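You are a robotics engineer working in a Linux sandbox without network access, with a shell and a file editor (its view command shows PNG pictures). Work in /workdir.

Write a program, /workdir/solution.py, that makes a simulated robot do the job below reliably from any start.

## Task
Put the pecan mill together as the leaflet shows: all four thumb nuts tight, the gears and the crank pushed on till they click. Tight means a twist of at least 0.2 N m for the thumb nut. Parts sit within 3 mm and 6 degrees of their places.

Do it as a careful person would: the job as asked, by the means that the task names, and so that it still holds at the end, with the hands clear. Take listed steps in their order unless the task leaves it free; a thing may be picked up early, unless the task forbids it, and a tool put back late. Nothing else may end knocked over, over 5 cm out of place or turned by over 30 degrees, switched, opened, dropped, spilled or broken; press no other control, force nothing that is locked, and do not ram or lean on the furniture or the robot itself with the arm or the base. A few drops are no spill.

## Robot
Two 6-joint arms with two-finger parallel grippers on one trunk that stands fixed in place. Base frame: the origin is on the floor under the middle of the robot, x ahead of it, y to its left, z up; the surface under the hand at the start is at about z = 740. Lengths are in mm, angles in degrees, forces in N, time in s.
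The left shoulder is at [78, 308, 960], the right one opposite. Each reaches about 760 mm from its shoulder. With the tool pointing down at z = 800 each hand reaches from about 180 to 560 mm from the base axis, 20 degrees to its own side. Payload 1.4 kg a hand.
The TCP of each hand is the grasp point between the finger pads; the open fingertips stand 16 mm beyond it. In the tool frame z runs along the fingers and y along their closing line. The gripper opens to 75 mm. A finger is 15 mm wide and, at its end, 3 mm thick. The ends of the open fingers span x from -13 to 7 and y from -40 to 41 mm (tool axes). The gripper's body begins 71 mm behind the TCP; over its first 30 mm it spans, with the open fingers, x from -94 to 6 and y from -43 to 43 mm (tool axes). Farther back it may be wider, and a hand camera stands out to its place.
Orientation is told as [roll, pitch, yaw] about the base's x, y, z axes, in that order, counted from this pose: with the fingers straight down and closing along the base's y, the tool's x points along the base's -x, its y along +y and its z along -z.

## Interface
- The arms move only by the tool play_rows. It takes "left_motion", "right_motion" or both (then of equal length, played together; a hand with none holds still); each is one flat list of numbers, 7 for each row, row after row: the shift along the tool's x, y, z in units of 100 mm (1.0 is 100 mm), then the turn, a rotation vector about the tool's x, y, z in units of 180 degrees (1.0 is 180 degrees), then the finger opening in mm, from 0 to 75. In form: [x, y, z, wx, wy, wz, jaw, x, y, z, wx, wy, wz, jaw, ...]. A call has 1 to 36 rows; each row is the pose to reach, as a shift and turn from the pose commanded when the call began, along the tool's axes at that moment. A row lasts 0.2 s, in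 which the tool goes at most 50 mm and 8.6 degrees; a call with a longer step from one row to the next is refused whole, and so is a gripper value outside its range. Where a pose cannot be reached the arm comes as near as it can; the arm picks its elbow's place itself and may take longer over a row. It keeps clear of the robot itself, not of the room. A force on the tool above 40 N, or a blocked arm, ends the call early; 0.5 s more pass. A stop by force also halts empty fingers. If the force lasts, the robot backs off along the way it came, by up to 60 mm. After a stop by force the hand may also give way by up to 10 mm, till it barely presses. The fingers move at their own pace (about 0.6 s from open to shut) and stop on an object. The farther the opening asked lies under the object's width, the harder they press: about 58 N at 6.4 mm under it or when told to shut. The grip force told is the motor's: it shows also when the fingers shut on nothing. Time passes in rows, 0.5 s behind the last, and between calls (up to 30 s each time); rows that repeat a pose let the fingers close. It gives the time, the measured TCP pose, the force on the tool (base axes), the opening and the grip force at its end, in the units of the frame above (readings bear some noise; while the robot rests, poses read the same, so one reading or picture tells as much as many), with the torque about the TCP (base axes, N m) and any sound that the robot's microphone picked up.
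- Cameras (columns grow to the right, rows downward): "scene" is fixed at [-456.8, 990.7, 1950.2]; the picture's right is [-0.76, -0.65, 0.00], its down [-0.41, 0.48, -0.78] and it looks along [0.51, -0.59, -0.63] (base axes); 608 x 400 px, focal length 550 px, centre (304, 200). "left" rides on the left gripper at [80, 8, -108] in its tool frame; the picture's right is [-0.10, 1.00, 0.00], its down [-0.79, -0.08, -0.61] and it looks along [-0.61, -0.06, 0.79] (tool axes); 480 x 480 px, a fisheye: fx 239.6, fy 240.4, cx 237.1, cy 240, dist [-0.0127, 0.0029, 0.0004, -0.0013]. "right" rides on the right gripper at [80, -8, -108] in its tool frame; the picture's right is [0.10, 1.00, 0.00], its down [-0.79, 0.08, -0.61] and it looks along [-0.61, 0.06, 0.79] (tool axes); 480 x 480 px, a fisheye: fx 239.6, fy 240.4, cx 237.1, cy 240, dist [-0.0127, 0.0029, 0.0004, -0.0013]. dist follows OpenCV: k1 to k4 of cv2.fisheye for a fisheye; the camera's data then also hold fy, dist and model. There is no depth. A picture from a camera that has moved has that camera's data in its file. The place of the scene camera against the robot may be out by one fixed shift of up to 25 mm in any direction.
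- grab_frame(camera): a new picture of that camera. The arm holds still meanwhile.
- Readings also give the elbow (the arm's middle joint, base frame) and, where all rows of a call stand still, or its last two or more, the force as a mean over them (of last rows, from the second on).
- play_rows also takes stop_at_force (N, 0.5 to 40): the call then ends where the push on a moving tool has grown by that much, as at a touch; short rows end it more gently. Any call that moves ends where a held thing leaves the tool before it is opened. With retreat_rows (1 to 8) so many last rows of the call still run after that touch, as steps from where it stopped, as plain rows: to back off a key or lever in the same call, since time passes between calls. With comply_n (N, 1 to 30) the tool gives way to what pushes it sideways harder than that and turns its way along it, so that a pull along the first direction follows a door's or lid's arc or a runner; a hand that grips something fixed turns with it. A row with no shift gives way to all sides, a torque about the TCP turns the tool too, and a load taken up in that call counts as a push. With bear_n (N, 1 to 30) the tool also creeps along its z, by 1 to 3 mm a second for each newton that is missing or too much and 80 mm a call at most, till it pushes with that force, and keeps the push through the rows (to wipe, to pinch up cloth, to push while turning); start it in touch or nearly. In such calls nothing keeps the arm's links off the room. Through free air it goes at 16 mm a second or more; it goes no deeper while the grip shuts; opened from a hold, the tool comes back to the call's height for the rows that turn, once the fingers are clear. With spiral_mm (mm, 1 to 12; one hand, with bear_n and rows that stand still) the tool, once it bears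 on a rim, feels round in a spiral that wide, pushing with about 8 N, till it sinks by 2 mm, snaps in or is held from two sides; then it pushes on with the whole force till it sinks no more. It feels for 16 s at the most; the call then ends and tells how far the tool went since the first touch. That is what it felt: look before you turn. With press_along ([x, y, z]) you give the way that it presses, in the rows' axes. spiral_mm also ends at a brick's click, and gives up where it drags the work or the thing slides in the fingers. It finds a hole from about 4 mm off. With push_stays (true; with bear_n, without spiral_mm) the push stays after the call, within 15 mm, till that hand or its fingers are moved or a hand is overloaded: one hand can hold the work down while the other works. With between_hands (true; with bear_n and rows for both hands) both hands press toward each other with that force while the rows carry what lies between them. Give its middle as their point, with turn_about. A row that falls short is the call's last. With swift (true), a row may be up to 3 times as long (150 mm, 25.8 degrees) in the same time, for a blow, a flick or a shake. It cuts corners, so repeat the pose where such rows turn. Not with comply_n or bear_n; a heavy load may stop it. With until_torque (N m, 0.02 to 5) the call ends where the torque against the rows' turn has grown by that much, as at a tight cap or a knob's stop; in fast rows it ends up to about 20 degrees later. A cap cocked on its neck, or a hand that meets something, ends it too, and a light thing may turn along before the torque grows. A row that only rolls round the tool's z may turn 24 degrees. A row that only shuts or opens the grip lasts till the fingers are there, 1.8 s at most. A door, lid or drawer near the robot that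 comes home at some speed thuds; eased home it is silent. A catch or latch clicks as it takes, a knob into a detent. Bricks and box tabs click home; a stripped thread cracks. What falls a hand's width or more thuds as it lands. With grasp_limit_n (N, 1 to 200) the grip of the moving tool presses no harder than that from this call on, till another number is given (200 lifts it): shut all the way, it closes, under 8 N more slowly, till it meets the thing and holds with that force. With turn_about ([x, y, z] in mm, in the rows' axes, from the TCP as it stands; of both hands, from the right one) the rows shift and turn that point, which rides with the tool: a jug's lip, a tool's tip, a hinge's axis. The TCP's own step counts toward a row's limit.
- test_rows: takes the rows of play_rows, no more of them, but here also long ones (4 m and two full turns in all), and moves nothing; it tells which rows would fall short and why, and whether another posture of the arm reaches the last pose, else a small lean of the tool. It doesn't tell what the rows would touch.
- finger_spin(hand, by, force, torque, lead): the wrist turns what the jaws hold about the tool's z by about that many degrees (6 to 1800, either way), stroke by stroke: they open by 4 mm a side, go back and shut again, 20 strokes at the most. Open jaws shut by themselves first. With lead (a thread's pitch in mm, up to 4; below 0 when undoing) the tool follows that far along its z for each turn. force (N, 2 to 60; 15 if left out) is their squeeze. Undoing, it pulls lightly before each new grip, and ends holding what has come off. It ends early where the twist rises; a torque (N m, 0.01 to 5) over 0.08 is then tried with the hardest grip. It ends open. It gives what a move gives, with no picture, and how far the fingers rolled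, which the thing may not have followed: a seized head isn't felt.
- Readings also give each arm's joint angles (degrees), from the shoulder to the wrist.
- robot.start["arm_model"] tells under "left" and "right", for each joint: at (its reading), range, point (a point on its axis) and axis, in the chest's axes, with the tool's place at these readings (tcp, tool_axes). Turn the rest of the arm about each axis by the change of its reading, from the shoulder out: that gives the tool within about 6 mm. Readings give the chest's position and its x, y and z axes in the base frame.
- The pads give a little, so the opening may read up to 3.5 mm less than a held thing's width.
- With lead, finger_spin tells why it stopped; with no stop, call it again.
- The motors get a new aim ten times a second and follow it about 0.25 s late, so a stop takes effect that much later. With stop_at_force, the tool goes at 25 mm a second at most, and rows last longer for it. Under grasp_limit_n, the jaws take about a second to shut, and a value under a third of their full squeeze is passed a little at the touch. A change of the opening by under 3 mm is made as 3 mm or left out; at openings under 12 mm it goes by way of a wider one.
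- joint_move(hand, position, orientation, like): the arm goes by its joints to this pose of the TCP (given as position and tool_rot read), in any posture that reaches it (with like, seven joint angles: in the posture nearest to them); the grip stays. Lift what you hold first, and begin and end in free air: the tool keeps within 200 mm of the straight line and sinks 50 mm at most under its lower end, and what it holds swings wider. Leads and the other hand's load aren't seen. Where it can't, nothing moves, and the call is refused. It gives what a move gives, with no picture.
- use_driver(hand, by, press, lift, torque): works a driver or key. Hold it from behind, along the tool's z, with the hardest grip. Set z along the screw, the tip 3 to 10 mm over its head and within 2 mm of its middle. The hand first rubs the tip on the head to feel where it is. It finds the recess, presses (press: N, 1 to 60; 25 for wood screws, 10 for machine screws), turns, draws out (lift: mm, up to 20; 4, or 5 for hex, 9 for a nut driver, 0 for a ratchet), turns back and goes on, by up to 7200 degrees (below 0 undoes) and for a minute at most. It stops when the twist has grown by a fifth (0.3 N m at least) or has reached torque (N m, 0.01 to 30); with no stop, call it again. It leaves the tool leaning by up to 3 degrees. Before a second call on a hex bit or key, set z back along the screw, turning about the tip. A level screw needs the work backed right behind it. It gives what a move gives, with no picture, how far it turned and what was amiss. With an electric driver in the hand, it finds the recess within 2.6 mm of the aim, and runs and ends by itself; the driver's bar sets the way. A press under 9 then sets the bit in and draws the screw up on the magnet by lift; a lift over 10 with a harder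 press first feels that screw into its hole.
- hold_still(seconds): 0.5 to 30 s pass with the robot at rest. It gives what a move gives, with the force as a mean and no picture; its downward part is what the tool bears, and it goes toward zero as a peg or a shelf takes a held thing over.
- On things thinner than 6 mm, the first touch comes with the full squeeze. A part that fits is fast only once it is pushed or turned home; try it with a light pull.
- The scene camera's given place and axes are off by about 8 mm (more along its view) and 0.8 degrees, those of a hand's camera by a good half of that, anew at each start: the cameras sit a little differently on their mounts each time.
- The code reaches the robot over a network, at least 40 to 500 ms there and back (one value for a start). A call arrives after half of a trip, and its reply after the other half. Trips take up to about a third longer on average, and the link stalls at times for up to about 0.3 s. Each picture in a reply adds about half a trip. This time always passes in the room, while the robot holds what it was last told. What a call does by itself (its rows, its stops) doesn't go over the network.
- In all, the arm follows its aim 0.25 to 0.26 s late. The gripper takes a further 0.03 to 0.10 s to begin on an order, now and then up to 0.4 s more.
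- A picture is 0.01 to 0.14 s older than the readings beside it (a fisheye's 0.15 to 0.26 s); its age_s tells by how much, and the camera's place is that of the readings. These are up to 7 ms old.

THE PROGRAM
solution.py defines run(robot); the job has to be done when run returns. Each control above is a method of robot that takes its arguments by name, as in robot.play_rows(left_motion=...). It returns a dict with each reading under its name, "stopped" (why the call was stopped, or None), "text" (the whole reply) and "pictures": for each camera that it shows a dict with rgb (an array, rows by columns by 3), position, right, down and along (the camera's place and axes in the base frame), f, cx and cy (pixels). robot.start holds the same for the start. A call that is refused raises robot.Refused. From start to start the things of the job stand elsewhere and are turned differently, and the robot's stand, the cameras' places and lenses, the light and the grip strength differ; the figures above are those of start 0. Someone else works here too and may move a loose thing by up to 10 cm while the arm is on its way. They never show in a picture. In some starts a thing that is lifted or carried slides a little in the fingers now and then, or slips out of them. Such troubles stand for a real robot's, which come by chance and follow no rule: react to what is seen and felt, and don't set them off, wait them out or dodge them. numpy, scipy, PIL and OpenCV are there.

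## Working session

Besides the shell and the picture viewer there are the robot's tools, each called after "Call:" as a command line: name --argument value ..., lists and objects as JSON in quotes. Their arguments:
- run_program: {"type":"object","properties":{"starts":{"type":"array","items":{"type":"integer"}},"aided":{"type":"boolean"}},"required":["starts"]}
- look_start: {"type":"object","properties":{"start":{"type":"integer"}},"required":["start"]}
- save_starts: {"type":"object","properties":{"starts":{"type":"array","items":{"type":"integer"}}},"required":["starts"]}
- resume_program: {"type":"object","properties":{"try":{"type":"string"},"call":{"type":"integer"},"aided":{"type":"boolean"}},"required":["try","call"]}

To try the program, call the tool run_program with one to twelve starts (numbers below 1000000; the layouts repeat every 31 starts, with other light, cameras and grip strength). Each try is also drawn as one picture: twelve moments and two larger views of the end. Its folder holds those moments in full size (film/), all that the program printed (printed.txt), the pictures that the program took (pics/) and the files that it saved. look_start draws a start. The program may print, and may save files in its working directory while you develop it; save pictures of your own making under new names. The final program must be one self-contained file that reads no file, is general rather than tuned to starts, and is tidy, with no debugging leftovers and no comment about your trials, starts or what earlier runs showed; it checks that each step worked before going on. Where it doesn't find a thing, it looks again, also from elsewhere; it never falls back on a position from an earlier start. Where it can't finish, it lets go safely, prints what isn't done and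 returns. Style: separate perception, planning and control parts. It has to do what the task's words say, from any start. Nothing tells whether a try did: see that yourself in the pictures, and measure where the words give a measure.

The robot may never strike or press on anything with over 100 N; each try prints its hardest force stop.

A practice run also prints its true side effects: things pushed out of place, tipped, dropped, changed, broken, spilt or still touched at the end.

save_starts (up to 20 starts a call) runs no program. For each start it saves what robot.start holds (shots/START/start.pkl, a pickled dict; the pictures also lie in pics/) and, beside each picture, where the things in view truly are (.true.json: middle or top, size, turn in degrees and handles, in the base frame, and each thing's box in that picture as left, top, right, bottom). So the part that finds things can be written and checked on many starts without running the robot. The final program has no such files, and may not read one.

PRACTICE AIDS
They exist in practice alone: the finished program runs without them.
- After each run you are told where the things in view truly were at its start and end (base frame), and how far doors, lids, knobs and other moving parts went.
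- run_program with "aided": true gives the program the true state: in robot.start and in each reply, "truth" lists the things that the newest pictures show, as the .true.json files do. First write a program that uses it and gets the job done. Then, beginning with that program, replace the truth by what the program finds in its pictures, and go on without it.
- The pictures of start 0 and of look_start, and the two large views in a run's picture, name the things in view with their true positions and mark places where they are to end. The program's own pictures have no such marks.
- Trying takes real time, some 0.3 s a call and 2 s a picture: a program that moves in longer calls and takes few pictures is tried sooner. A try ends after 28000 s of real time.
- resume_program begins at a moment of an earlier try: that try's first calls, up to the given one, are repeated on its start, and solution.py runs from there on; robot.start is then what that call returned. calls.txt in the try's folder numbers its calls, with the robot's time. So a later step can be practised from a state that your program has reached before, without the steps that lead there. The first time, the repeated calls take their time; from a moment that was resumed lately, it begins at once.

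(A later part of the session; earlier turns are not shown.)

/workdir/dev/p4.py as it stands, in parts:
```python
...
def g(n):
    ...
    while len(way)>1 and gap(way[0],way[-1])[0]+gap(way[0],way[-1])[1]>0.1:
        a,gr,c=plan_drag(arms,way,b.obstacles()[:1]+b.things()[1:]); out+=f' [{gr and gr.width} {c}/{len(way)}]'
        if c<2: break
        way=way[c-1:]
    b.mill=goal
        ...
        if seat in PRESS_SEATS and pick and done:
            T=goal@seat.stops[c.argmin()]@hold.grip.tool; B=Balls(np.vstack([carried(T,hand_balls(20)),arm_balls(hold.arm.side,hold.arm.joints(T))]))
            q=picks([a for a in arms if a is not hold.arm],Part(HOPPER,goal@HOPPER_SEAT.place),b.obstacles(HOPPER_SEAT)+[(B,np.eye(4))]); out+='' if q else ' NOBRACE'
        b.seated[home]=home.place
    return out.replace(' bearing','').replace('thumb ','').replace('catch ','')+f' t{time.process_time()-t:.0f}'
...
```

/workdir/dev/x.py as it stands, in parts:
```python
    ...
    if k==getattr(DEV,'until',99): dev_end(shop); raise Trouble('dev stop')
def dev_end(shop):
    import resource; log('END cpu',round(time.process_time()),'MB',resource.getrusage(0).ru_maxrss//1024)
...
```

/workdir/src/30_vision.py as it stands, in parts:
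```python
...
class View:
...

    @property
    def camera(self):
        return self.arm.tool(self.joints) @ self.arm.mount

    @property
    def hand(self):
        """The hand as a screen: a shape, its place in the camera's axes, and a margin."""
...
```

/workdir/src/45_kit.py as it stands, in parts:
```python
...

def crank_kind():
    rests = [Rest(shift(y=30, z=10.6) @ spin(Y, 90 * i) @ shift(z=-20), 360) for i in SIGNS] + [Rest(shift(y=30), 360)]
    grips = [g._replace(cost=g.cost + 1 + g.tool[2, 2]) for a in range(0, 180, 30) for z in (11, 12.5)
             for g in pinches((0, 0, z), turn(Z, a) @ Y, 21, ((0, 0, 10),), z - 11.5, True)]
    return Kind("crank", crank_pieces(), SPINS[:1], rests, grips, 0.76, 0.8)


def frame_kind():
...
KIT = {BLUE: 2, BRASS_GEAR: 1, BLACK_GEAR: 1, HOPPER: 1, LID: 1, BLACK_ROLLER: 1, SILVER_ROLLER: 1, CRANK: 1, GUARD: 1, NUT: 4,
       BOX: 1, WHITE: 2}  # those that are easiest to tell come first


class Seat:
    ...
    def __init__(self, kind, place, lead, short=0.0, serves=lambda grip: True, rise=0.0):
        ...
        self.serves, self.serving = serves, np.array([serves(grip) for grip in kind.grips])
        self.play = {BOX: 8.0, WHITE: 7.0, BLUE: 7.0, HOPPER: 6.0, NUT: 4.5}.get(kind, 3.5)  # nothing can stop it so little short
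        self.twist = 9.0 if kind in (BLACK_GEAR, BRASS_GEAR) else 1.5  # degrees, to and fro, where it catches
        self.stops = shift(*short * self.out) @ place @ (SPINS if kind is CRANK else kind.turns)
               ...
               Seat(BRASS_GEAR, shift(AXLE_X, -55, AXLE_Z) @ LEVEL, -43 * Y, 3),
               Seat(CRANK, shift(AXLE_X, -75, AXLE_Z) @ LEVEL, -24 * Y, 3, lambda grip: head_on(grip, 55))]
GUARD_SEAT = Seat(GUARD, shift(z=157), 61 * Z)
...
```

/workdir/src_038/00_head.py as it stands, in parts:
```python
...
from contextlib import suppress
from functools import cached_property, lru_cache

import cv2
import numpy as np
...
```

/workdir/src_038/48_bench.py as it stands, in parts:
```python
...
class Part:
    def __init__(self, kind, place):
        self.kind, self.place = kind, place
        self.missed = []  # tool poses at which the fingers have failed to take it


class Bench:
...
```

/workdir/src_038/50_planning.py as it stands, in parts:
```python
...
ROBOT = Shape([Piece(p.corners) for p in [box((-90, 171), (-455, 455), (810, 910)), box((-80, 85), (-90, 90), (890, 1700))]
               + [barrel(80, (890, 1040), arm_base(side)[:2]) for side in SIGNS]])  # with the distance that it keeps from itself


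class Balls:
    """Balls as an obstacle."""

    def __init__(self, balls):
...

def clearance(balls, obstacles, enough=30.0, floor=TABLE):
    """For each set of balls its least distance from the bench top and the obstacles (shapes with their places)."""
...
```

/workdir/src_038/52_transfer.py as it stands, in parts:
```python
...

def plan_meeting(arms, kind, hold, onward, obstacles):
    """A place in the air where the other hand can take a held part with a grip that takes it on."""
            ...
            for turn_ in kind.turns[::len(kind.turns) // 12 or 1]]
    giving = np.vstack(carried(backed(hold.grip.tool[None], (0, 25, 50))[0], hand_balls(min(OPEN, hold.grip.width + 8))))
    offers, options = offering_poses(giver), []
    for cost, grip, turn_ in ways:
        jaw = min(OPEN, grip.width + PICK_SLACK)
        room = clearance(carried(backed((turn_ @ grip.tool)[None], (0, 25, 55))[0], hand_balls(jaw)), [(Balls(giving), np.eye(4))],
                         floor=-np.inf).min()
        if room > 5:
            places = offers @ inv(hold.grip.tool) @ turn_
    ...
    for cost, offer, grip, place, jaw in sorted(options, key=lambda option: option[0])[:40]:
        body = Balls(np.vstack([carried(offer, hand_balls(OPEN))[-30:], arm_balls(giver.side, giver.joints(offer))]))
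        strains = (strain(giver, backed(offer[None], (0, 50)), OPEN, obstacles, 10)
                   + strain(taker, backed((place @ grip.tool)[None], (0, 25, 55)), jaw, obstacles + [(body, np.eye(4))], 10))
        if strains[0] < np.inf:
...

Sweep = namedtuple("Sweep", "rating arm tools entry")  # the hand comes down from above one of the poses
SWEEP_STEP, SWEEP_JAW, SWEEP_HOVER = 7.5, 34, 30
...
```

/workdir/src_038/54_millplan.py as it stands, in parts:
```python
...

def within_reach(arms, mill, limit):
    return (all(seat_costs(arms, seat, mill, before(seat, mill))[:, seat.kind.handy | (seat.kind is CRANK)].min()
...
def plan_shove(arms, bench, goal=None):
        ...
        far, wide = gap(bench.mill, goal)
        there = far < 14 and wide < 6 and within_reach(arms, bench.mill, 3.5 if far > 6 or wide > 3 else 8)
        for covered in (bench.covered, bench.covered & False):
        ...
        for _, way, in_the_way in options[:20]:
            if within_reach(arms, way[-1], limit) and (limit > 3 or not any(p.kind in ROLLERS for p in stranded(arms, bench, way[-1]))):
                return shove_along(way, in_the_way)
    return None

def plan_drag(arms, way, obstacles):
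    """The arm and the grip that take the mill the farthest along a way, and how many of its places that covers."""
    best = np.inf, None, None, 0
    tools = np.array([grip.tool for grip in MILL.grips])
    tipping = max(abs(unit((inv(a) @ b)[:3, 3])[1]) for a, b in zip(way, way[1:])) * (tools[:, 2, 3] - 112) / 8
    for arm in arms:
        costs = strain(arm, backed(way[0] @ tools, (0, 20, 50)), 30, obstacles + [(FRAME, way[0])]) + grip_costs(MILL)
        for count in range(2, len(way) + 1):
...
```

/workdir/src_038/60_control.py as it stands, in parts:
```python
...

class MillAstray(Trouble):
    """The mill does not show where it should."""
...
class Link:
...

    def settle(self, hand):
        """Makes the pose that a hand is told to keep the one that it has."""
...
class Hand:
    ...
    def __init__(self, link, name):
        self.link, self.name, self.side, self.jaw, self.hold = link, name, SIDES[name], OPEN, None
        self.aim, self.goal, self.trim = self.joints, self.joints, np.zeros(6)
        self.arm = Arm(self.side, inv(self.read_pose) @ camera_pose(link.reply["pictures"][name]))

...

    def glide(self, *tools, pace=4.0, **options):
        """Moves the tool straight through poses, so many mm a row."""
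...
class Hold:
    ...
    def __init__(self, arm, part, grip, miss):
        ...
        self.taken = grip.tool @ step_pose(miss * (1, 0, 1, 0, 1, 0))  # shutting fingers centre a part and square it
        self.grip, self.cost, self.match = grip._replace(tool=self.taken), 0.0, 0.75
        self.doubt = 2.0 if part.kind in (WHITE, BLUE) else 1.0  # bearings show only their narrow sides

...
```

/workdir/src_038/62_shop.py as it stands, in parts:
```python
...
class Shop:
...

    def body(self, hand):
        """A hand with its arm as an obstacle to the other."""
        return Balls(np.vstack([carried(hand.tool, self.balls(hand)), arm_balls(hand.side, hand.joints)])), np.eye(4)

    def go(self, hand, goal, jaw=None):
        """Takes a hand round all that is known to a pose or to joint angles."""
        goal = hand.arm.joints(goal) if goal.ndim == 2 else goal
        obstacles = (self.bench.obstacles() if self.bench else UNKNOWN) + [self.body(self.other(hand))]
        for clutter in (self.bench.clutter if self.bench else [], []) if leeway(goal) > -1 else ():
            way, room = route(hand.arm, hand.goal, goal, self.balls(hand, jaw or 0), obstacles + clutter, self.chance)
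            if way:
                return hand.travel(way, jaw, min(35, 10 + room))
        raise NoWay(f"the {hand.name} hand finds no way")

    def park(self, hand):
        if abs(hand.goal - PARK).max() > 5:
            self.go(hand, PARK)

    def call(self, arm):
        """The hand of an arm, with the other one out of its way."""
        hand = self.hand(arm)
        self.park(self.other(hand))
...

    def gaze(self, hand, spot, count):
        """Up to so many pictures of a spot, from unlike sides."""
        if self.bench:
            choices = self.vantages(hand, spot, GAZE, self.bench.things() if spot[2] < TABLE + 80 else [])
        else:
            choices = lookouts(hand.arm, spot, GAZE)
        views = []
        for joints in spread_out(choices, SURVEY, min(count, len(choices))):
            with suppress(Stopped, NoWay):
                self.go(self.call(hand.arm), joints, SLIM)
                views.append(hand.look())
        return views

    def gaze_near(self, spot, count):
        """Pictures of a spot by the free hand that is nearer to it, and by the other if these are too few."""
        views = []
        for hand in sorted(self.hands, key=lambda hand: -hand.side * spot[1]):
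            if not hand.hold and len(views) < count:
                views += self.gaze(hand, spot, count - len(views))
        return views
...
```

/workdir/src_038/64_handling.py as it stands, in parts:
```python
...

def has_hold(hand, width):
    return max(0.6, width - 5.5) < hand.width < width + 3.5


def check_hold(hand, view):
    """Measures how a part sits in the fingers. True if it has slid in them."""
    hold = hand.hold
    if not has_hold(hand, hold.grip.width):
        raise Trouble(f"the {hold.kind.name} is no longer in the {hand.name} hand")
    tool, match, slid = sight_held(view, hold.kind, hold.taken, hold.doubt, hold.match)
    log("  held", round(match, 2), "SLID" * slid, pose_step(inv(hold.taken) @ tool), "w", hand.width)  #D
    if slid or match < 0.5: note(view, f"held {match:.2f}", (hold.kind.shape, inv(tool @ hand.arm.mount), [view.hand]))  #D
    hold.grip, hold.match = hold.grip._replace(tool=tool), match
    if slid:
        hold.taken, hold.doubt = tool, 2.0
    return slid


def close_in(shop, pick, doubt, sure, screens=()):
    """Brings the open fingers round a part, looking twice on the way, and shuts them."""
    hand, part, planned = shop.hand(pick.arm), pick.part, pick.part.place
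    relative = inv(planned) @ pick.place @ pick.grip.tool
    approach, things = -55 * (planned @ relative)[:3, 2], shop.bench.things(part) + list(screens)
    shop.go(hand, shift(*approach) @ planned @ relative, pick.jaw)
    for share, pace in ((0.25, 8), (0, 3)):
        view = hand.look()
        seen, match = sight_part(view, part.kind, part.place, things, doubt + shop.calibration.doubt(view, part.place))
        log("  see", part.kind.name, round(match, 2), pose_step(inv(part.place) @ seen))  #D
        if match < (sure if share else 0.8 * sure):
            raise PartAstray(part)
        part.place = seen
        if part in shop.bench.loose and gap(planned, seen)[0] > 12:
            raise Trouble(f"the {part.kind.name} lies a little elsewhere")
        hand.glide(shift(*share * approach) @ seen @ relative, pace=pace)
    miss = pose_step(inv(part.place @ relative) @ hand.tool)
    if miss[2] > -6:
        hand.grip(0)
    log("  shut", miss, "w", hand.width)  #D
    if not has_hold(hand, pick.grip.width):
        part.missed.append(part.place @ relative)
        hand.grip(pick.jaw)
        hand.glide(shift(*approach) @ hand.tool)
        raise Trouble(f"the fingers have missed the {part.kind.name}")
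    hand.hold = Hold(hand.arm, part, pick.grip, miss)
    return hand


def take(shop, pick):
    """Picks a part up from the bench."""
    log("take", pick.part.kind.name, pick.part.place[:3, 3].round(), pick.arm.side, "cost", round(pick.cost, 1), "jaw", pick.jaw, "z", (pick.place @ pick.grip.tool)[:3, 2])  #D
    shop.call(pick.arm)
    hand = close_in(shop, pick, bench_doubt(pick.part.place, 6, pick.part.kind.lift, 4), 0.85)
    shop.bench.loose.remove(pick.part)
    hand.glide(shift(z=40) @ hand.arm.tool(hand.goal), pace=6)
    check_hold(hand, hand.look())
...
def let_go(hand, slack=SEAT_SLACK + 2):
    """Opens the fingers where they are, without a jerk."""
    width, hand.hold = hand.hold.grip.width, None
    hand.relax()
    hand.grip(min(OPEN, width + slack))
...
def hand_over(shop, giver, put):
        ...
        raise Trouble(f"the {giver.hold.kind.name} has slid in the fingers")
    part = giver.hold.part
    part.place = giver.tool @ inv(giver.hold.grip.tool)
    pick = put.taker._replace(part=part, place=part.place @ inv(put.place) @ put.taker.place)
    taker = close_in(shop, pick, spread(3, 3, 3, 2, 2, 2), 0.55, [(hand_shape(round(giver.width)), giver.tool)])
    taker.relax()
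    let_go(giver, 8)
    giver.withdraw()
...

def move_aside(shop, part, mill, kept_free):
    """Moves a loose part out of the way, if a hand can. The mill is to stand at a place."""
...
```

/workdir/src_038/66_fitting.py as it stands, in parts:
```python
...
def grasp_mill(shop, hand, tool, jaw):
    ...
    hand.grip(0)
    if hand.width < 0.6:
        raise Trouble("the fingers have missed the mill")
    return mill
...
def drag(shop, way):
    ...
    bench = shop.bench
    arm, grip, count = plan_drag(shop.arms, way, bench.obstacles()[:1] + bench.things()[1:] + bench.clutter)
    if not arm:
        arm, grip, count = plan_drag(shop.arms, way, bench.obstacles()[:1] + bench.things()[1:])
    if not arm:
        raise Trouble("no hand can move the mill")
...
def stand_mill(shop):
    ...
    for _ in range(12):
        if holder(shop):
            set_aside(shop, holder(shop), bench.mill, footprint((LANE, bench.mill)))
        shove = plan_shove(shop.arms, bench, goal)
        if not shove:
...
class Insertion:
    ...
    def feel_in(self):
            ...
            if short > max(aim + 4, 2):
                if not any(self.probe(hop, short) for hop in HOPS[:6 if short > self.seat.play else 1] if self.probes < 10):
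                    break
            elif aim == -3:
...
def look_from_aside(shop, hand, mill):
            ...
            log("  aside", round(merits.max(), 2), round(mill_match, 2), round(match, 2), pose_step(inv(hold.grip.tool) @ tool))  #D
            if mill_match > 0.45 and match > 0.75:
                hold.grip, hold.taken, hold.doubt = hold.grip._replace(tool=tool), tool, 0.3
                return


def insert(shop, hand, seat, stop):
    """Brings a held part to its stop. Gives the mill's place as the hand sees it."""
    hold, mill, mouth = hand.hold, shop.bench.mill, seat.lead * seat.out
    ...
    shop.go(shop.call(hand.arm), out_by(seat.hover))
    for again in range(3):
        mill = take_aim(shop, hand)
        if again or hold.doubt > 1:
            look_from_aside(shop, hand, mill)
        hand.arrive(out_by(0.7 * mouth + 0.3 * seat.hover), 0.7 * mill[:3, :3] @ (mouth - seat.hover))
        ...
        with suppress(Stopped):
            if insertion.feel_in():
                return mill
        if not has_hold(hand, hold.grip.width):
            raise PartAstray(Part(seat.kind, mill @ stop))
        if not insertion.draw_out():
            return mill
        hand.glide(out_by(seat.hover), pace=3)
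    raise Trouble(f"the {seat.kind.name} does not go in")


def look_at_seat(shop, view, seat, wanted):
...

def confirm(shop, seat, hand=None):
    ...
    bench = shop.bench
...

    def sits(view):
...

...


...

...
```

```bash
cd /workdir; cat > /tmp/e1.py <<'EOF'
exec(open('/workdir/dev/ed.py').read())
fn('crank_kind','''
def crank_kind():
    rests = [Rest(shift(y=30, z=12.3) @ spin(X, 2.8) @ spin(Y, 85 * i) @ shift(z=-20), 360) for i in SIGNS] + [Rest(shift(y=30), 360)]
    grips = [g._replace(cost=g.cost + 2 + 2 * g.tool[2, 2]) for a in range(0, 180, 45) for z in (13, 15)
             for g in pinches((0, 0, z), turn(Z, a) @ Y, 21, ((0, 0, 10),), (z - 13) / 4, True) if head_on(g, 95)]
    return Kind("crank", crank_pieces(), SPINS[:1], rests, grips, 0.76, 0.8, margin=1.5)
''')
ed("lambda grip: head_on(grip, 55))]","lambda grip: head_on(grip, 75))]")
ed('''        self.play = {BOX: 8.0, WHITE: 7.0, BLUE: 7.0, HOPPER: 6.0, NUT: 4.5}.get(kind, 3.5)  # nothing can stop it so little short
''','''        self.play = PLAY.get(kind, 3.5)
''')
ed('''       BOX: 1, WHITE: 2}  # those that are easiest to tell come first
''','''       BOX: 1, WHITE: 2}  # those that are easiest to tell come first
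PLAY = {BOX: 8.0, WHITE: 7.0, BLUE: 7.0, HOPPER: 6.0, NUT: 4.5, BLACK_GEAR: 9.0, BRASS_GEAR: 9.0, CRANK: 9.0}  # mm short, yet in
''')

fn('route','''
def joint_line(a, b):
    """Joint positions, two degrees apart, from one to another."""
    return np.linspace(a, b, int(abs(np.subtract(b, a)).max() / 2) + 2)


def route(arm, start, goal, balls, obstacles, bumps, chance):
    """Joint waypoints to a goal that keep a hand's balls clear, and by how much their room falls short of ample.

    Bumps are joint positions at which the arm has been stopped. The waypoints are None if no way is found.
    """
    def room(joints):
        free = clearance(np.concatenate([carried(arm.tool(joints), balls), arm_balls(arm.side, joints)], axis=1), obstacles)
        return np.min([free] + [2 * abs(joints - bump).max(axis=1) - 6 for bump in bumps], axis=0)

    @lru_cache(maxsize=None)
    def rate(a, b):
        steps = joint_line(a, b)
        needs = np.min([end + 1.5 * abs(steps - joints).max(axis=1) - 2 for end, joints in zip(ends, (start, goal))], axis=0)
        free = room(steps)
        lack = np.maximum(np.minimum(needs, 25) - free, 0)
        return np.sum(lack ** 2) / 4 + BARRED * np.sum(free < np.minimum(needs, 4)), lack.max()

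    def cost(way, limit=np.inf):
        total = np.linalg.norm(np.diff(way, axis=0), axis=1).sum() + 10 * len(way)
        for leg in sorted(zip(way, way[1:]), key=lambda leg: np.linalg.norm(np.subtract(*leg))):
            total += rate(*leg)[0] if total < limit else 0
        return total

    def exits(end):
        tool = arm.tool(end)
        steps = [70 * Z, 150 * Z, 220 * Z, -70 * tool[:3, 2], 150 * Z - 70 * unit((tool[:3, 3] - arm_base(arm.side)) * (1, 1, 0))]
        legs = [[end - lift * np.eye(6)[1]] for lift in (8, 18, 32)]
        legs += [arm.joints(shifted(tool[None], [step / 2, step])[0]) for step in steps]
        return [[end]] + [[end, *leg] for leg in legs if leeway(np.array(leg)).min() > min(2, leeway(end))]

    def detour(way):
        k = chance.integers(1, len(way))
        joints = np.add(way[k - 1], chance.random() * np.subtract(way[k], way[k - 1]))
        joints += chance.normal((0, -0.7, 0, 0, 0, 0)) * chance.choice((5, 14))
        return [*way[:k], np.clip(joints, LIMITS[:, 0] + 3, LIMITS[:, 1] - 3), *way[k + chance.integers(1 + (k + 1 < len(way))):]]

    ends, best = room(np.array([start, goal])), (np.inf, None)
    ways = [out + in_[::-1] for out in exits(start) for in_ in exits(goal)]
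    for count in range(len(ways) + 200):
        if count >= len(ways) and best[0] < cost(best[1], 0) + (30 if count < len(ways) + 50 else BARRED):
            break
        way = [tuple(joints) for joints in (ways[count] if count < len(ways) else detour(best[1]))]
        best = min(best, (cost(way, best[0]), way), key=lambda option: option[0])
    return np.array(best[1][1:]) if best[0] < BARRED else None, max(rate(*leg)[1] for leg in zip(best[1], best[1][1:]))
''')
ed('''class Balls:
    """Balls as an obstacle."""
''','''BARRED = 1e4  # the cost of a step that is not clear


class Balls:
    """Balls as an obstacle."""
''')
ed('''  # with the distance that it keeps from itself


BARRED''','''  # with the distance that it keeps from itself
BARRED''')
ed('''def clearance(balls, obstacles''','''def arm_body(side, joints, tool, balls, margin=20.0):
    """An arm with its hand's balls as an obstacle to the other arm. The robot keeps a margin round the bulky parts."""
    balls = np.vstack([carried(tool, balls), arm_balls(side, joints)])
    balls[:, 3] += margin * (balls[:, 3] > 12.5)
    return Balls(balls), np.eye(4)


def clearance(balls, obstacles''')
fn('body','''
    def body(self, hand):
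        return arm_body(hand.side, hand.joints, hand.tool, self.balls(hand))
''','    ')
fn('go','''
    def go(self, hand, goal, jaw=None):
        """Takes a hand round all that is known to a pose or to joint angles. If it meets something, it backs off."""
        start, goal = hand.goal, hand.arm.joints(goal) if goal.ndim == 2 else goal
        obstacles = (self.bench.obstacles() if self.bench else UNKNOWN) + [self.body(self.other(hand))]
        for clutter in (self.bench.clutter if self.bench else [], []) if leeway(goal) > -1 else ():
            way, lack = route(hand.arm, start, goal, self.balls(hand, jaw or 0), obstacles + clutter, hand.bumps, self.chance)
            if lack > 15: log("  route lacks", round(lack), way is not None and len(way), bool(clutter))  #D
            if way is not None:
                try:
                    return hand.travel(way, jaw, max(35 - lack, 14))
                except Stopped as stop:
                    if "left the tool" not in str(stop):
                        hand.retrace([start, *way])
                    raise
        raise NoWay(f"the {hand.name} hand finds no way")
''','    ')
ed('''    def glide(self, *tools''','''    def retrace(self, waypoints):
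        """Takes note of where the arm has been stopped on a way, and goes back a little along it."""
        steps = np.vstack([joint_line(a, b) for a, b in zip(waypoints, waypoints[1:])])
        self.bumps.append(self.joints)
        self.travel([steps[max(np.linalg.norm(steps - self.joints, axis=1).argmin() - 8, 0)]], pace=14)

    def glide(self, *tools''')
ed('''        self.aim, self.goal, self.trim = self.joints, self.joints, np.zeros(6)
''','''        self.aim, self.goal, self.trim, self.bumps = self.joints, self.joints, np.zeros(6), []
''')
ed('''class MillAstray(Trouble):''','''class OutOfReach(Trouble):
    """No hand can work at a seat as the mill stands."""


class MillAstray(Trouble):''')
ed('''        self.grip, self.cost, self.match = grip._replace(tool=self.taken), 0.0, 0.75
''','''        self.grip, self.cost, self.matches, self.lost = grip._replace(tool=self.taken), 0.0, [], False
''')

fn('check_hold','''
def check_hold(hand, view):
    """Measures how a part sits in the fingers. True if it has slid in them; trouble if there is no telling how."""
    hold = hand.hold
    if hand.width < EMPTY:
        raise Trouble(f"the {hold.kind.name} is no longer in the {hand.name} hand")
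    tool, match, slid = sight_held(view, hold.kind, hold.taken, hold.doubt, [0.75, *hold.matches][-1])
    log("  held", round(match, 2), "SLID" * slid, pose_step(inv(hold.taken) @ tool), "w", hand.width)  #D
    if slid or match < 0.5: note(view, f"held {match:.2f}", (hold.kind.shape, inv(tool @ hand.arm.mount), [view.hand]))  #D
    hold.matches.append(match)
    unlike = match < max(0.24, 0.55 * max(hold.matches)) * 0.75 ** hold.part.put_back
    hold.lost = unlike or slid and hold.kind.small and hold.part.put_back < 3 or not has_hold(hand, hold.grip.width)
    if hold.lost:
        raise Trouble(f"the {hold.kind.name} sits askew in the {hand.name} hand")
    hold.grip = hold.grip._replace(tool=tool)
    if slid:
        hold.taken, hold.doubt = tool, 2.0
    return slid
''')
ed('''def has_hold(hand, width):
    return max(0.6, width - 5.5) < hand.width < width + 3.5
''','''EMPTY = 0.6  # fingers that shut farther hold nothing


def has_hold(hand, width):
    return max(EMPTY, width - 5.5) < hand.width < width + 3.5
''')
ed('''    if hand.width < 0.6:
        raise Trouble("the fingers have missed the mill")''','''    if hand.width < EMPTY:
        raise Trouble("the fingers have missed the mill")''')
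ed('''        self.missed = []  # tool poses at which the fingers have failed to take it
''','''        self.missed = []  # tool poses at which the fingers have failed to take it
        self.put_back = 0  # how often it has been laid down again for want of a sure hold
''')
fn('close_in','''
def close_in(shop, pick, doubt, sure, screens=()):
    """Brings the open fingers round a part, looking twice on the way. Gives the pose at which they are to shut."""
    hand, part, planned = shop.hand(pick.arm), pick.part, pick.part.place
    relative = inv(planned) @ pick.place @ pick.grip.tool
    approach, things = -55 * (planned @ relative)[:3, 2], shop.bench.things(part) + list(screens)
    shop.go(hand, shift(*approach) @ planned @ relative, pick.jaw)
    for share, pace in ((0.25, 8), (0, 3)):
        view = hand.look()
        seen, match = sight_part(view, part.kind, part.place, things, doubt + shop.calibration.doubt(view, part.place))
        log("  see", part.kind.name, round(match, 2), pose_step(inv(part.place) @ seen))  #D
        if match < (sure if share else 0.8 * sure):
            raise PartAstray(part)
        part.place = seen
        if part in shop.bench.loose and gap(planned, seen)[0] > 12:
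            raise Trouble(f"the {part.kind.name} lies a little elsewhere")
        hand.glide(shift(*share * approach) @ seen @ relative, pace=pace)
    return part.place @ relative


def seize(hand, pick, tool):
    """Shuts the fingers on a part if they have come round it. Gives by how much they miss their pose."""
    if gap(hand.tool, tool)[0] > 2.5:
        hand.arrive(tool, 8 * tool[:3, 2], 1.5)
    miss = pose_step(inv(tool) @ hand.tool)
    if np.all(abs(miss[:3]) < (5, 7, 6)):
        hand.grip(0)
    log("  shut", miss, "w", hand.width)  #D
    if not has_hold(hand, pick.grip.width):
        pick.part.missed.append(tool)
        hand.grip(pick.jaw)
        hand.withdraw(55)
        raise Trouble(f"the fingers have missed the {pick.part.kind.name}")
    return miss
''')
ed('''    shop.call(pick.arm)
    hand = close_in(shop, pick, bench_doubt(pick.part.place, 6, pick.part.kind.lift, 4), 0.85)
    shop.bench.loose.remove(pick.part)
''','''    hand = shop.call(pick.arm)
    tool = close_in(shop, pick, bench_doubt(pick.part.place, 6, pick.part.kind.lift, 4), 0.78)
    hand.hold = Hold(hand.arm, pick.part, pick.grip, seize(hand, pick, tool))
    shop.bench.loose.remove(pick.part)
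''')
ed('''    part = giver.hold.part
    part.place = giver.tool @ inv(giver.hold.grip.tool)
    pick = put.taker._replace(part=part, place=part.place @ inv(put.place) @ put.taker.place)
    taker = close_in(shop, pick, spread(3, 3, 3, 2, 2, 2), 0.55, [(hand_shape(round(giver.width)), giver.tool)])
    taker.relax()
''','''    taker, offered = shop.other(giver), Part(giver.hold.kind, giver.tool @ inv(giver.hold.grip.tool))
    pick = put.taker._replace(part=offered, place=offered.place @ inv(put.place) @ put.taker.place)
    tool = close_in(shop, pick, spread(3, 3, 3, 2, 2, 2), 0.55, [(hand_shape(round(giver.width)), giver.tool)])
    taker.hold = Hold(taker.arm, giver.hold.part, pick.grip, seize(taker, pick, tool))
    taker.relax()
''')
ed('''def move_aside(shop, part, mill, kept_free):''','''def put_back(shop, hand):
    """Lays a part down by touch, however it sits in the fingers: where it was if that can be. Then it is looked for."""
    hold, bench = hand.hold, shop.bench
    log("put back", hold.kind.name)  #D
    hold.grip, hold.lost = hold.meant, True
    homes = hold.part.place @ hold.kind.turns
    strains = bench_strains(hand.arm, [hold.grip], homes, bench.obstacles(), least=-3.0)[0]
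    home = homes[strains.argmin()]
    if strains.min() == np.inf or not has_hold(hand, hold.grip.width):
        put = plan_aside(shop.arms, bench, [hold], bench.mill, footprint((LANE, bench.mill)), -3.0)
        if not put.hold and strains.min() == np.inf:
            raise Trouble(f"there is no room for the {hold.kind.name}")
        home = put.place if put.hold else home
    shop.go(hand, shift(z=45) @ home @ hold.grip.tool)
    for height in range(36, -10, -9):
        hand.glide(tool := shift(z=height) @ home @ hold.grip.tool, pace=3)
        if (hand.tool - tool)[2, 3] > 8:
            break
    let_go(hand, PICK_SLACK + 6)
    hand.withdraw(55)
    shop.search([home[:3, 3]])
    for part in bench.loose:
        if part.kind is hold.kind:
            part.put_back = hold.part.put_back + 1


def move_aside(shop, part, mill, kept_free):''')
ed('''    width, hand.hold = hand.hold.grip.width, None
''','''    width, hand.hold = max(hand.hold.grip.width, hand.width), None
''')
fn('fetch','''
def make_way(shop, seat):
    """Does something about a part that no hand can bring to its seat."""
    bench = shop.bench
    parts = [part for part in bench.loose if part.kind is seat.kind]
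    if seat_costs(shop.arms, seat, bench.mill, bench.obstacles(*bench.loose))[:, seat.kind.handy | (seat.kind is CRANK)].min() == np.inf:
        raise OutOfReach(f"no hand reaches the {seat.kind.name}'s place")
    blocker = find_blocker(shop.arms, bench, seat)
    near = [(Shape([barrel(110, (0, 1))]), upright(part.place)) for part in parts]
    kept_free = np.any([footprint(thing) for thing in near + [(LANE, bench.mill)]], axis=0)
    if not (blocker and move_aside(shop, blocker, bench.mill, kept_free)):
        raise PartAstray(parts[shop.chance.integers(len(parts))])


def fetch(shop, seat):
    """Gets a part into a hand with a grip that can seat it. Gives the hand, and the part's place in the mill's axes."""
    bench = shop.bench
    for _ in range(10):
        hand = holder(shop)
        if hand and hand.hold.kind is not seat.kind:
            set_aside(shop, hand, bench.mill, footprint((LANE, bench.mill)))
        elif hand:
            stop = best_stop(hand.hold, seat, bench)
            if stop is not None:
                return hand, stop
            regrasp(shop, hand, seat)
        elif not any(part.kind is seat.kind for part in bench.loose):
            shop.search([])
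            if not any(part.kind is seat.kind for part in bench.loose):
                raise Trouble(f"the {seat.kind.name} is not to be found")
        elif pick := plan_fetch(shop.arms, bench, seat):
            take(shop, pick)
        else:
            make_way(shop, seat)
    raise Trouble(f"no good grip on the {seat.kind.name} is to be had")
''')

ed('''    giving = np.vstack(carried(backed(hold.grip.tool[None], (0, 25, 50))[0], hand_balls(min(OPEN, hold.grip.width + 8))))
''','''    giving = np.vstack(finger_sweep(hold.grip.tool, hold.grip.width, min(OPEN, hold.grip.width + 8)))
''')
ed('''        room = clearance(carried(backed((turn_ @ grip.tool)[None], (0, 25, 55))[0], hand_balls(jaw)), [(Balls(giving), np.eye(4))],
                         floor=-np.inf).min()
''','''        room = clearance(finger_sweep(turn_ @ grip.tool, grip.width, jaw), [(Balls(giving), np.eye(4))], floor=-np.inf).min()
''')
ed('''        body = Balls(np.vstack([carried(offer, hand_balls(OPEN))[-30:], arm_balls(giver.side, giver.joints(offer))]))
''','''        body = arm_body(giver.side, giver.joints(offer), offer, hand_balls(OPEN)[-26:], 10)
''')
ed("obstacles + [(body, np.eye(4))], 10))","obstacles + [body], 10))")
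ed('''def plan_meeting(arms''','''def finger_sweep(tool, width, jaw):
    """A hand's balls as it holds a part at a pose, and as it comes or goes with its fingers open."""
    return np.array([carried(tool, hand_balls(width)), *carried(backed(tool[None], (0, 25, 55))[0], hand_balls(jaw))])


def plan_meeting(arms''')
ed('''Sweep = namedtuple''','''BRACE_JAW = 18


def plan_braces(arm, bench, pressing):
    """Poses, in the mill's axes, at which a hand can hold the hopper; first those that are far from a pressing arm."""
    places = bench.mill @ HOPPER_SEAT.place @ HOPPER.turns
    strains = bench_strains(arm, HOPPER.grips, places, bench.obstacles(HOPPER_SEAT))
    tools = (places @ np.array([grip.tool for grip in HOPPER.grips])[:, None])[np.isfinite(strains)]
    if not len(tools):
        return []
    balls = np.concatenate([carried(tools, hand_balls(BRACE_JAW)), arm_balls(arm.side, arm.joints(tools))], axis=1)
    room = clearance(balls, pressing, 100, -np.inf)
    return [inv(bench.mill) @ tools[k] for k in np.argsort(strains[np.isfinite(strains)] - room / 30) if room[k] > 5]


Sweep = namedtuple''')

fn('within_reach','''
def within_reach(arms, mill, limit, done):
    """True if the hands get at all seats but those that are done, with some room to spare before the chest."""
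    def obstacles(seat):
        return [(ROBOT, shift(x=10))] + before(seat, mill)[1:]

    done = [*done, BOX_START, BOX_PUSH] if BOX_SEAT in done else done
    return (all(seat_costs(arms, seat, mill, obstacles(seat))[:, seat.kind.handy | (seat.kind is CRANK)].min()
                - grip_costs(seat.kind)[seat.serving].min() < limit for seat in HARD_SEATS if seat not in done)
            and all(plan_sweep(arms, seat, mill, obstacles(seat)).arm for seat in NUT_SEATS if PRESS_SEATS[0] not in done))
''')
ed("3.5 if far > 6 or wide > 3 else 8)","3.5 if far > 6 or wide > 3 else 8, bench.seated)")
ed('''            if within_reach(arms, way[-1], limit) and (limit > 3 or not any(p.kind in ROLLERS for p in stranded(arms, bench, way[-1]))):
''','''            if within_reach(arms, way[-1], limit, bench.seated) and (
                    limit > 3 or not any(part.kind in ROLLERS for part in stranded(arms, bench, way[-1]))):
''')
ed('''def plan_drag(arms, way, obstacles):
    """The arm and the grip that take the mill the farthest along a way, and how many of its places that covers."""
    best = np.inf, None, None, 0
''','''def plan_drag(arms, bench, way, clutter):
    """The arm and the grip that take the mill the farthest along a way, and how many of its places that covers."""
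    best, obstacles = (np.inf, None, None, 0), [(ROBOT, np.eye(4))] + bench.things(*bench.seated)[1:] + clutter
''')
ed("30, obstacles + [(FRAME, way[0])]) + grip_costs(MILL)","30, bench.obstacles() + clutter) + grip_costs(MILL)")
ed('''    arm, grip, count = plan_drag(shop.arms, way, bench.obstacles()[:1] + bench.things()[1:] + bench.clutter)
    if not arm:
        arm, grip, count = plan_drag(shop.arms, way, bench.obstacles()[:1] + bench.things()[1:])
''','''    arm, grip, count = plan_drag(shop.arms, bench, way, bench.clutter)
    if not arm:
        arm, grip, count = plan_drag(shop.arms, bench, way, [])
''')

ed('''                if not any(self.probe(hop, short) for hop in HOPS[:6 if short > self.seat.play else 1] if self.probes < 10):
''','''                hops = HOPS if short > self.seat.play or self.seat.kind is NUT else HOPS[:1]
                if not any(self.probe(hop, short) for hop in hops if self.probes < 10):
''')
ed('''            if mill_match > 0.45 and match > 0.75:
                hold.grip, hold.taken, hold.doubt = hold.grip._replace(tool=tool), tool, 0.3
                return
''','''            if mill_match > 0.45 and match > 0.75:
                hold.grip, hold.taken, hold.doubt = hold.grip._replace(tool=tool), tool, 0.3
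                break
    shop.park(helper)
''')
ed('''    """Brings a held part to its stop. Gives the mill's place as the hand sees it."""''','''    """Brings a held part to its stop, and gives that insertion."""''')
ed('''    for again in range(3):
        mill = take_aim(shop, hand)
        if again or hold.doubt > 1:
''','''    for again in range(2 if hold.kind.small else 3):
        mill = take_aim(shop, hand)
        if (again or hold.doubt > 1) and not hold.kind.small:
''')
ed('''            if insertion.feel_in():
                return mill
        if not has_hold(hand, hold.grip.width):
            raise PartAstray(Part(seat.kind, mill @ stop))
        if not insertion.draw_out():
            return mill
        hand.glide(out_by(seat.hover), pace=3)
    raise Trouble''','''            if insertion.feel_in():
                return insertion
        if hand.width < EMPTY:
            raise PartAstray(Part(seat.kind, mill @ stop))
        if not insertion.draw_out():
            return insertion
        hand.glide(out_by(seat.hover), pace=3)
    hold.lost = True
    raise Trouble''')
fn('look_at_seat','''
def look_at_seat(shop, view, seat, wanted, sure=0.6):
    """The mill's place in a picture, and the step from a wanted place to a part that has been put in, if that shows."""
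    bench = shop.bench
    mill = shop.look_at_mill(shop.hand(view.arm), view)
    seen, match = sight_part(view, seat.kind, mill @ bench.seated[seat], bench.things(seat), spread(2, 3, 3, 2, 2, 2))
    log("  confirm", seat.kind.name, round(match, 2), pose_step(inv(mill @ wanted) @ seen), true_seat(shop, seat, wanted))  #D
    return mill, pose_step(inv(mill @ wanted) @ seen) if match > sure else None
''')
fn('confirm','''
def confirm(shop, seat, hand=None):
    """Looks whether a part that has been let go sits in its seat: from where a hand is, and else from elsewhere."""
    bench = shop.bench
    stop = bench.seated[seat]

    def sits(view):
        with suppress(MillAstray):
            offset = look_at_seat(shop, view, seat, stop, 0.8 if seat.kind is NUT else 0.6)[1]
            return offset is not None and (seat is BOX_START or np.all(abs(offset[:3]) < (5, 5, 9)))

    if not (hand and sits(hand.look()) or any(map(sits, shop.gaze_near((bench.mill @ stop)[:3, 3], 5)))):
        del bench.seated[seat]
        raise PartAstray(Part(seat.kind, bench.mill @ stop))
''')
ed('''    mill = insert(shop, hand, seat, stop)
    if seat in PRESS_SEATS:
        press_home(shop, hand, mill[:3, :3] @ seat.out)
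''','''    insertion = insert(shop, hand, seat, stop)
    if seat in PRESS_SEATS:
        press_home(shop, insertion)
''')
fn('press_home','''
def press_against(shop, insertion, brace):
    """Pushes a part on, harder and harder, while the other hand holds the mill at a pose in its axes, if one is given."""
    hand, helper, out = insertion.hand, shop.other(insertion.hand), insertion.out
    try:
        if brace is not None:
            grasp_mill(shop, helper, brace, BRACE_JAW)
        steady = helper.tool
        for again in range(2):
            if again:
                insertion.probe(0, insertion.short)
            home = shift(*-3 * out) @ hand.tool
            for force in range(8, 18 if brace is None else 36, 4):
                if brace is not None and force % 8 == 0:
                    helper.lean(steady, 0.45 * (force + 4) * out - 14 * Z)
                hand.lean(home, -force * out)
                log("  press", force, brace is not None, (hand.tool - home)[:3, 3], hand.read("force"), (helper.tool - steady)[:3, 3], shop.link.heard)  #D
                if shop.link.clicked:
                    return
            hand.relax()
            helper.relax()
    finally:
        hand.relax()
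        if helper.jaw < OPEN and brace is not None:
            release_mill(helper, BRACE_JAW)


def press_home(shop, insertion):
    """Pushes a held gear or crank on till it clicks, while the other hand steadies the mill by its hopper."""
    hand, helper = insertion.hand, shop.other(insertion.hand)
    hand.relax()
    aim = hand.straining(hand.joints, -24 * insertion.out)
    braces = plan_braces(helper.arm, shop.bench, [shop.body(hand), arm_body(hand.side, aim, hand.arm.tool(aim), shop.balls(hand))])
    log("  braces", len(braces), "short", round(insertion.short, 1), shop.link.heard)  #D
    for brace in braces[:12:4] or [None]:
        if not shop.link.clicked:
            with suppress(Stopped, NoWay):
                press_against(shop, insertion, brace)
                break
    shop.park(helper)
    if not shop.link.clicked:
        if insertion.draw_out():
            hand.hold.lost = True
            raise Trouble(f"the {hand.hold.kind.name} does not click")
        print(f"The {hand.hold.kind.name} holds against a pull, but no click has been heard.")
''')
ed('''    def settle(self, hand):''','''    @property
    def clicked(self):
        return "snap" in self.heard or "click" in self.heard

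    def settle(self, hand):''')
ed('''        raise Trouble("no hand reaches the catch box's front")''','''        raise OutOfReach("no hand reaches the catch box's front")''')
ed('''        raise Trouble("no hand can turn the thumb nut")''','''        raise OutOfReach("no hand can turn the thumb nut")''')

ed('''        way = self.hand.arm.joints(shift(z=max(0.0, NUT_RISE - NUT_PITCH * self.turned)) @ self.tools)
        back = [self.at, *np.linspace(self.at, first, abs(self.at - first) + 1, dtype=int)] * anew
        forth = [first] * anew * (1 if jaw else 3) + list(range(first + 1, last + 1)) + [last]
        try:
            self.hand.follow(way[back + forth], jaw=[SWEEP_JAW] * len(back) + [jaw] * len(forth))
''','''        way, low = [self.hand.arm.joints(shift(z=self.height - dip) @ self.tools) for dip in (0, 3 * (jaw == LIGHT_JAW))]
        back = [self.at, *np.linspace(self.at, first, abs(self.at - first) + 1, dtype=int)] * anew
        shut, forth = [first] * anew * (1 if jaw else 3), [*range(first + 1, last + 1), last]
        try:
            self.hand.follow([*way[back + shut], *low[forth]], jaw=[SWEEP_JAW] * len(back) + [jaw] * len(shut + forth))
''')
ed('''    def make(self, first, last, jaw, anew=True):''','''    @property
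    def height(self):
        """How far the nut has yet to come down, by the count of its turns."""
        return max(0.0, NUT_RISE - NUT_PITCH * self.turned)

    def make(self, first, last, jaw, anew=True):''')
ed('''            if twist is None or twist - idle > 0.12 and self.turned > 5:
''','''            if twist is None or self.hand.width < LIGHT_JAW + 0.5 or twist - idle > 0.12 and self.turned > 5:
''')
ed('''    bench.seated[seat] = seat.place
    confirm(shop, seat, hand)''','''    bench.seated[seat] = shift(z=strokes.height) @ seat.place
    confirm(shop, seat, hand)''')

fn('gaze','''
    def gaze(self, hand, spot, count):
        """Up to so many pictures of a spot, one after the other, from unlike sides."""
        if self.bench:
            choices = self.vantages(hand, spot, GAZE, self.bench.things() if spot[2] < TABLE + 140 else [])
        else:
            choices = lookouts(hand.arm, spot, GAZE)
        for joints in spread_out(choices, SURVEY, min(count, len(choices))):
            try:
                self.go(self.call(hand.arm), joints, SLIM)
            except (Stopped, NoWay):
                continue
            yield hand.look()
''','    ')
fn('gaze_near','''
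    def gaze_near(self, spot, count):
        """Pictures of a spot by the free hand that is nearer to it, and by the other if these are too few."""
        hands = sorted((hand for hand in self.hands if not hand.hold), key=lambda hand: -hand.side * spot[1])
        return islice((view for hand in hands for view in self.gaze(hand, spot, count)), count)
''','    ')
ed("from functools import cached_property, lru_cache\n","from functools import cached_property, lru_cache\nfrom itertools import islice\n")

fn('recover','''
def recover(shop, trouble, count):
    """Brings the hands and what is known of the bench in order again after a step has gone wrong so many times."""
    spots, bench = [], shop.bench
    if isinstance(trouble, PartAstray):
        bench.loose = [part for part in bench.loose if part is not trouble.part]
        spots.append(trouble.part.place[:3, 3])
    for hand in shop.hands:
        if hand.hold and hand.width < EMPTY:
            spots.append(hand.tool[:3, 3])
            hand.hold = None
        if not hand.hold and abs(hand.goal - PARK).max() > 5:
            if hand.jaw == 0:
                hand.grip(hand.width + 12)
            hand.withdraw(30)
    if isinstance(trouble, MillAstray) or count % 4 == 0:
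        bench.mill = shop.locate_mill(list(shop.gaze_near(bench.mill[:3, 3] + 90 * Z, 3))).place
    hand = holder(shop)
    if hand and (hand.hold.lost or not has_hold(hand, hand.hold.grip.width) or count % 3 == 0):
        put_back(shop, hand)
    elif spots and shop.lacking():
        shop.search(spots)
    if isinstance(trouble, OutOfReach):
        stand_mill(shop)
''')
fn('attempt','''
def attempt(shop, step, *arguments):
    """Does a step, and tries again when it goes wrong."""
    trouble = None
    for hand in shop.hands:
        hand.bumps.clear()
    for count in range(10):
        try:
            if trouble and shop.bench:
                recover(shop, trouble, count)
            return step(shop, *arguments)
        except Trouble as new:
            trouble = new
            print(f"Trying again: {trouble}.")
            log("TROUBLE", trouble, trace=True)  #D
    raise trouble
''')
ed('''    if holder(shop):
        set_aside(shop, holder(shop), shop.bench.mill, False)
''','''    if holder(shop):
        put_back(shop, holder(shop))
''')
ed('''            attempt(shop, *left[0][1:])
''','''            if dev_attempt(shop, left): continue  #D
            attempt(shop, *left[0][1:])
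''')
ed('''def dev_end(shop):''','''def dev_attempt(shop,left):
    try: attempt(shop,*left[0][1:])
    except Trouble as e:
        log('FAILED',left[0][0],e); _print('FAILED',left[0][0],str(e)[:80]); DEV.troubles=0; DEV.failed=getattr(DEV,'failed',0)+1
        if DEV.failed>2 or not shop.bench: raise
    left.pop(0); return True
def dev_end(shop):''')
EOF
python3 /tmp/e1.py && sed -i 's/plan_drag(arms,way,b.obstacles()\[:1\]+b.things()\[1:\])/plan_drag(arms,b,way,[])/; s/^        way=way\[c-1:\]/        way=way[c-1:]; b.mill=way[0]/' dev/p4.py && python3 - <<'E'
s=open('/workdir/dev/p4.py').read()
a=s.index("            T=goal@seat.stops[c.argmin()]"); b=s.index("        b.seated[home]")
s=s[:a]+"""            T=goal@seat.stops[c.argmin()]@hold.grip.tool; J=hold.arm.joints(T); aim=J+np.degrees(jacobian(hold.arm.side,J).T@np.r_[-24*goal[:3,:3]@seat.out,0,0,0]/STIFFNESS)
            q=plan_braces([a for a in arms if a is not hold.arm][0],b,[arm_body(hold.arm.side,j,hold.arm.tool(j),hand_balls(20)) for j in (J,aim)]); out+=f' b{len(q)}'*(len(q)<8)
            if seat.kind is CRANK: out+=f' crank{np.degrees(np.arccos(-hold.grip.tool[2,2])):.0f}/{leeway(aim):.0f}'
"""+s[b:]
open('/workdir/dev/p4.py','w').write(s)
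E
./mk.sh w && python3 dev/names.py; python3 - <<'E'
exec(open('/workdir/dev/st.py').read())
g=CRANK.grips; t=np.array([np.degrees(np.arccos(-x.tool[2,2])) for x in g]).round()
print(len(g),CRANK.handy.sum(),[(int(a),round(x.cost,1)) for a,x,h in zip(t,g,CRANK.handy) if h])
E
time python3 dev/p4.py
```

```text
undefined set()
unused {None, 'persistent_load', 'truth', 'persistent_id', '_Shop', 'forget', '_'}
231 12 [(90, np.float64(2.6)), (80, np.float64(2.3)), (70, np.float64(1.9)), (60, np.float64(1.6)), (50, np.float64(1.3)), (90, np.float64(3.1)), (80, np.float64(2.8)), (70, np.float64(2.4)), (60, np.float64(2.1)), (50, np.float64(1.8)), (40, np.float64(1.6)), (50, np.float64(1.8))]
64 -30>(460 50 -75) [6 9/9] NOKNOB re(white) FAIL(white) FAIL(crank) t40
65 -88>(460 75 -75) aside(blue 13 4.0) aside(crank 0 inf) aside(nut 19 4.8) [6 5/5] NOKNOB re(white) re(white) meet(black roller) re(crank) t31
66 176>(380 0 -180) aside(blue 20 3.1) aside(white 22 4.1) [6 10/10] re(box) NOKNOB meet(black roller) meet(silver roller) re(brass gear) re(crank) t36
67 160>(400 125 -165) [6 11/11] re(box) NOKNOB re(white) re(crank) t30
68 178>(480 100 -90) aside(box 11 7.6) aside(white 21 5.5) [18 10/21] [None 0/12] re(box 50.4) re(box 50.4) re(box 50.4) FAIL2(box) NOKNOB re(white) meet(black roller) meet(silver roller) meet(silver roller) hard(silver roller 5.3) re(nut) t30
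69 179>(420 175 -180) aside(box 12 8.8) aside(blue 16 4.2) aside(white 9 7.3) strand(nut 4 6.0) [6 7/7] re(box) NOKNOB meet(black roller) meet(black roller) meet(silver roller) meet(silver roller) re(nut) re(black gear) re(crank) hard(finger guard 5.5) t29
70 -80>(460 75 -75) aside(crank 14 6.7) aside(brass gear 12 5.6) [18 12/12] NOKNOB re(white) meet(black roller) meet(silver roller) meet(silver roller) t46
71 1>(480 -100 -90) aside(nut 17 4.9) aside(hopper 12 3.4) aside(hopper lid 20 1.8) [18 18/18] hard(box 5.2) NOKNOB re(white) meet(black roller) meet(silver roller) re(blue) NOBRACE t25
72 12>(420 200 45) aside(nut 16 4.6) [6 9/9] re(box) NOKNOB meet(black roller) meet(black roller) meet(silver roller) re(crank) t33
73 -77>(460 50 -90) aside(white 21 4.8) aside(white 20 5.1) [6 8/8] NOKNOB meet(black roller) meet(silver roller 6.1) meet(silver roller) re(brass gear) re(crank) t29
74 -163>(480 125 -90) aside(nut 15 4.6) [6 12/12] NOKNOB re(white) re(white) meet(black roller) meet(silver roller 6.2) meet(silver roller) re(finger guard) t28
75 -92>(480 100 -90) aside(black gear 14 3.8) strand(nut 0 inf) [6 3/3] strand2(nut 2 6.8) re(box) NOKNOB meet(black roller) meet(silver roller) meet(silver roller) t23
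76 1>(420 -75 -45) aside(black gear 1 4.8) aside(nut 5 5.9) [6 7/7] NOKNOB re(white) re(white) meet(black roller) s25 t24
77 -89>(480 75 -90) aside(box 14 3.3) aside(blue 20 4.4) aside(finger guard 21 1.9) aside(black gear 18 4.2) [6 6/6] NOKNOB re(white) re(white) meet(black roller) meet(silver roller) meet(silver roller) hard(nut 5.6) t25
78 100>(480 100 -90) aside(box 14 7.4) [18 8/21] [6 14/14] re(box 50.5) re(box 50.5) re(box 50.5) FAIL2(box) NOKNOB re(white) meet(black roller) meet(silver roller) meet(silver roller) re(crank) t45
79 -92>(460 150 -90) [6 4/4] re(box) NOKNOB s35 FAIL(crank) t24
80 -86>(480 100 -90) aside(nut 19 4.6) [6 5/5] NOKNOB re(white) hard(crank 5.5) t23
81 -95>(480 -100 -90) aside(hopper 15 2.1) aside(crank 10 7.5) aside(nut 17 4.8) aside(nut 16 4.7) aside(nut 16 5.1) [6 12/12] NOKNOB re(white) meet(black roller) meet(silver roller) re(blue) t30
82 -83>(440 0 -60) strand(nut 4 7.6) [6 6/6] re(box) NOKNOB re(white) meet(black roller 7.0) meet(black roller) meet(silver roller 6.0) meet(silver roller) re(blue) s35 t24
83 2>(380 125 0) [6 4/4] NOKNOB re(blue) re(nut) blocker(hopper lid 21 1.8) t27
84 5>(480 125 -90) aside(crank 6 8.3) [18 13/13] NOKNOB meet(black roller) meet(silver roller 6.1) meet(silver roller) re(blue) hard(blue 9.2) FAIL(nut) t32
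85 -99>(480 -50 -105) [6 5/5] NOKNOB re(white) re(white) meet(black roller) meet(silver roller) s35 re(crank) t25
86 -7>(480 125 -90) aside(box 15 3.5) aside(nut 16 4.7) [18 14/14] NOKNOB re(white) meet(black roller) meet(silver roller) meet(silver roller) hard(blue 6.0) t29
87 -77>(440 0 -60) [6 4/4] NOKNOB meet(black roller) meet(silver roller) meet(silver roller) s35 re(black gear) re(crank) t26
88 178>(440 -200 -60) aside(black gear 13 5.0) aside(hopper 14 inf) aside(finger guard 23 1.8) aside(nut 17 4.7) [18 24/32] [6 9/9] re(box) NOKNOB re(white) re(white) meet(black roller) meet(silver roller) re(blue) re(black gear) re(crank) t30
89 -92>(460 75 -75) aside(black gear 18 4.0) [6 4/4] NOKNOB re(white) hard(blue 7.6) re(crank) t33
90 -90>(480 -100 -90) aside(hopper 19 1.6) [6 7/7] re(box) NOKNOB re(white) re(white) re(blue) re(crank) t27
91 -94>(480 100 -90) aside(nut 19 4.6) [6 3/3] NOKNOB meet(black roller) meet(silver roller) meet(silver roller) hard(crank 6.0) re(finger guard) t25
92 -76>(480 100 -90) aside(white 21 4.8) [6 6/6] NOKNOB meet(black roller) meet(silver roller 6.4) meet(silver roller) re(crank) t28
93 -91>(440 -25 -120) aside(nut 16 4.7) [6 8/8] NOKNOB re(white) meet(black roller) re(blue) s35 re(brass gear 50.5) re(brass gear) t37
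94 89>(420 -175 -180) aside(black gear 17 3.9) aside(hopper 12 1.8) aside(crank 6 8.2) aside(finger guard 20 1.7) aside(nut 16 4.8) aside(white 19 7.9) [18 19/24] [6 6/6] NOKNOB re(white) re(white) meet(black roller) meet(silver roller) re(blue) FAIL(blue) re(brass gear) NOBRACE t43Traceback (most recent call last):
  File "/tmp/e1.py", line 94, in <module>
    fn('go','''
    ~~^^^^^^^^^
        def go(self, hand, goal, jaw=None):
        ^^^^^^^^^^^^^^^^^^^^^^^^^^^^^^^^^^^
    ...<13 lines>...
            raise NoWay(f"the {hand.name} hand finds no way")
            ^^^^^^^^^^^^^^^^^^^^^^^^^^^^^^^^^^^^^^^^^^^^^^^^^
    ''','    ')
    ^^^^^^^^^^^
  File "<string>", line 12, in fn
AssertionError: ('go', ['/workdir/src/66_fitting.py', '/workdir/src/62_shop.py'])

real	8m0.068s
user	15m38.955s
sys	0m2.394s
```

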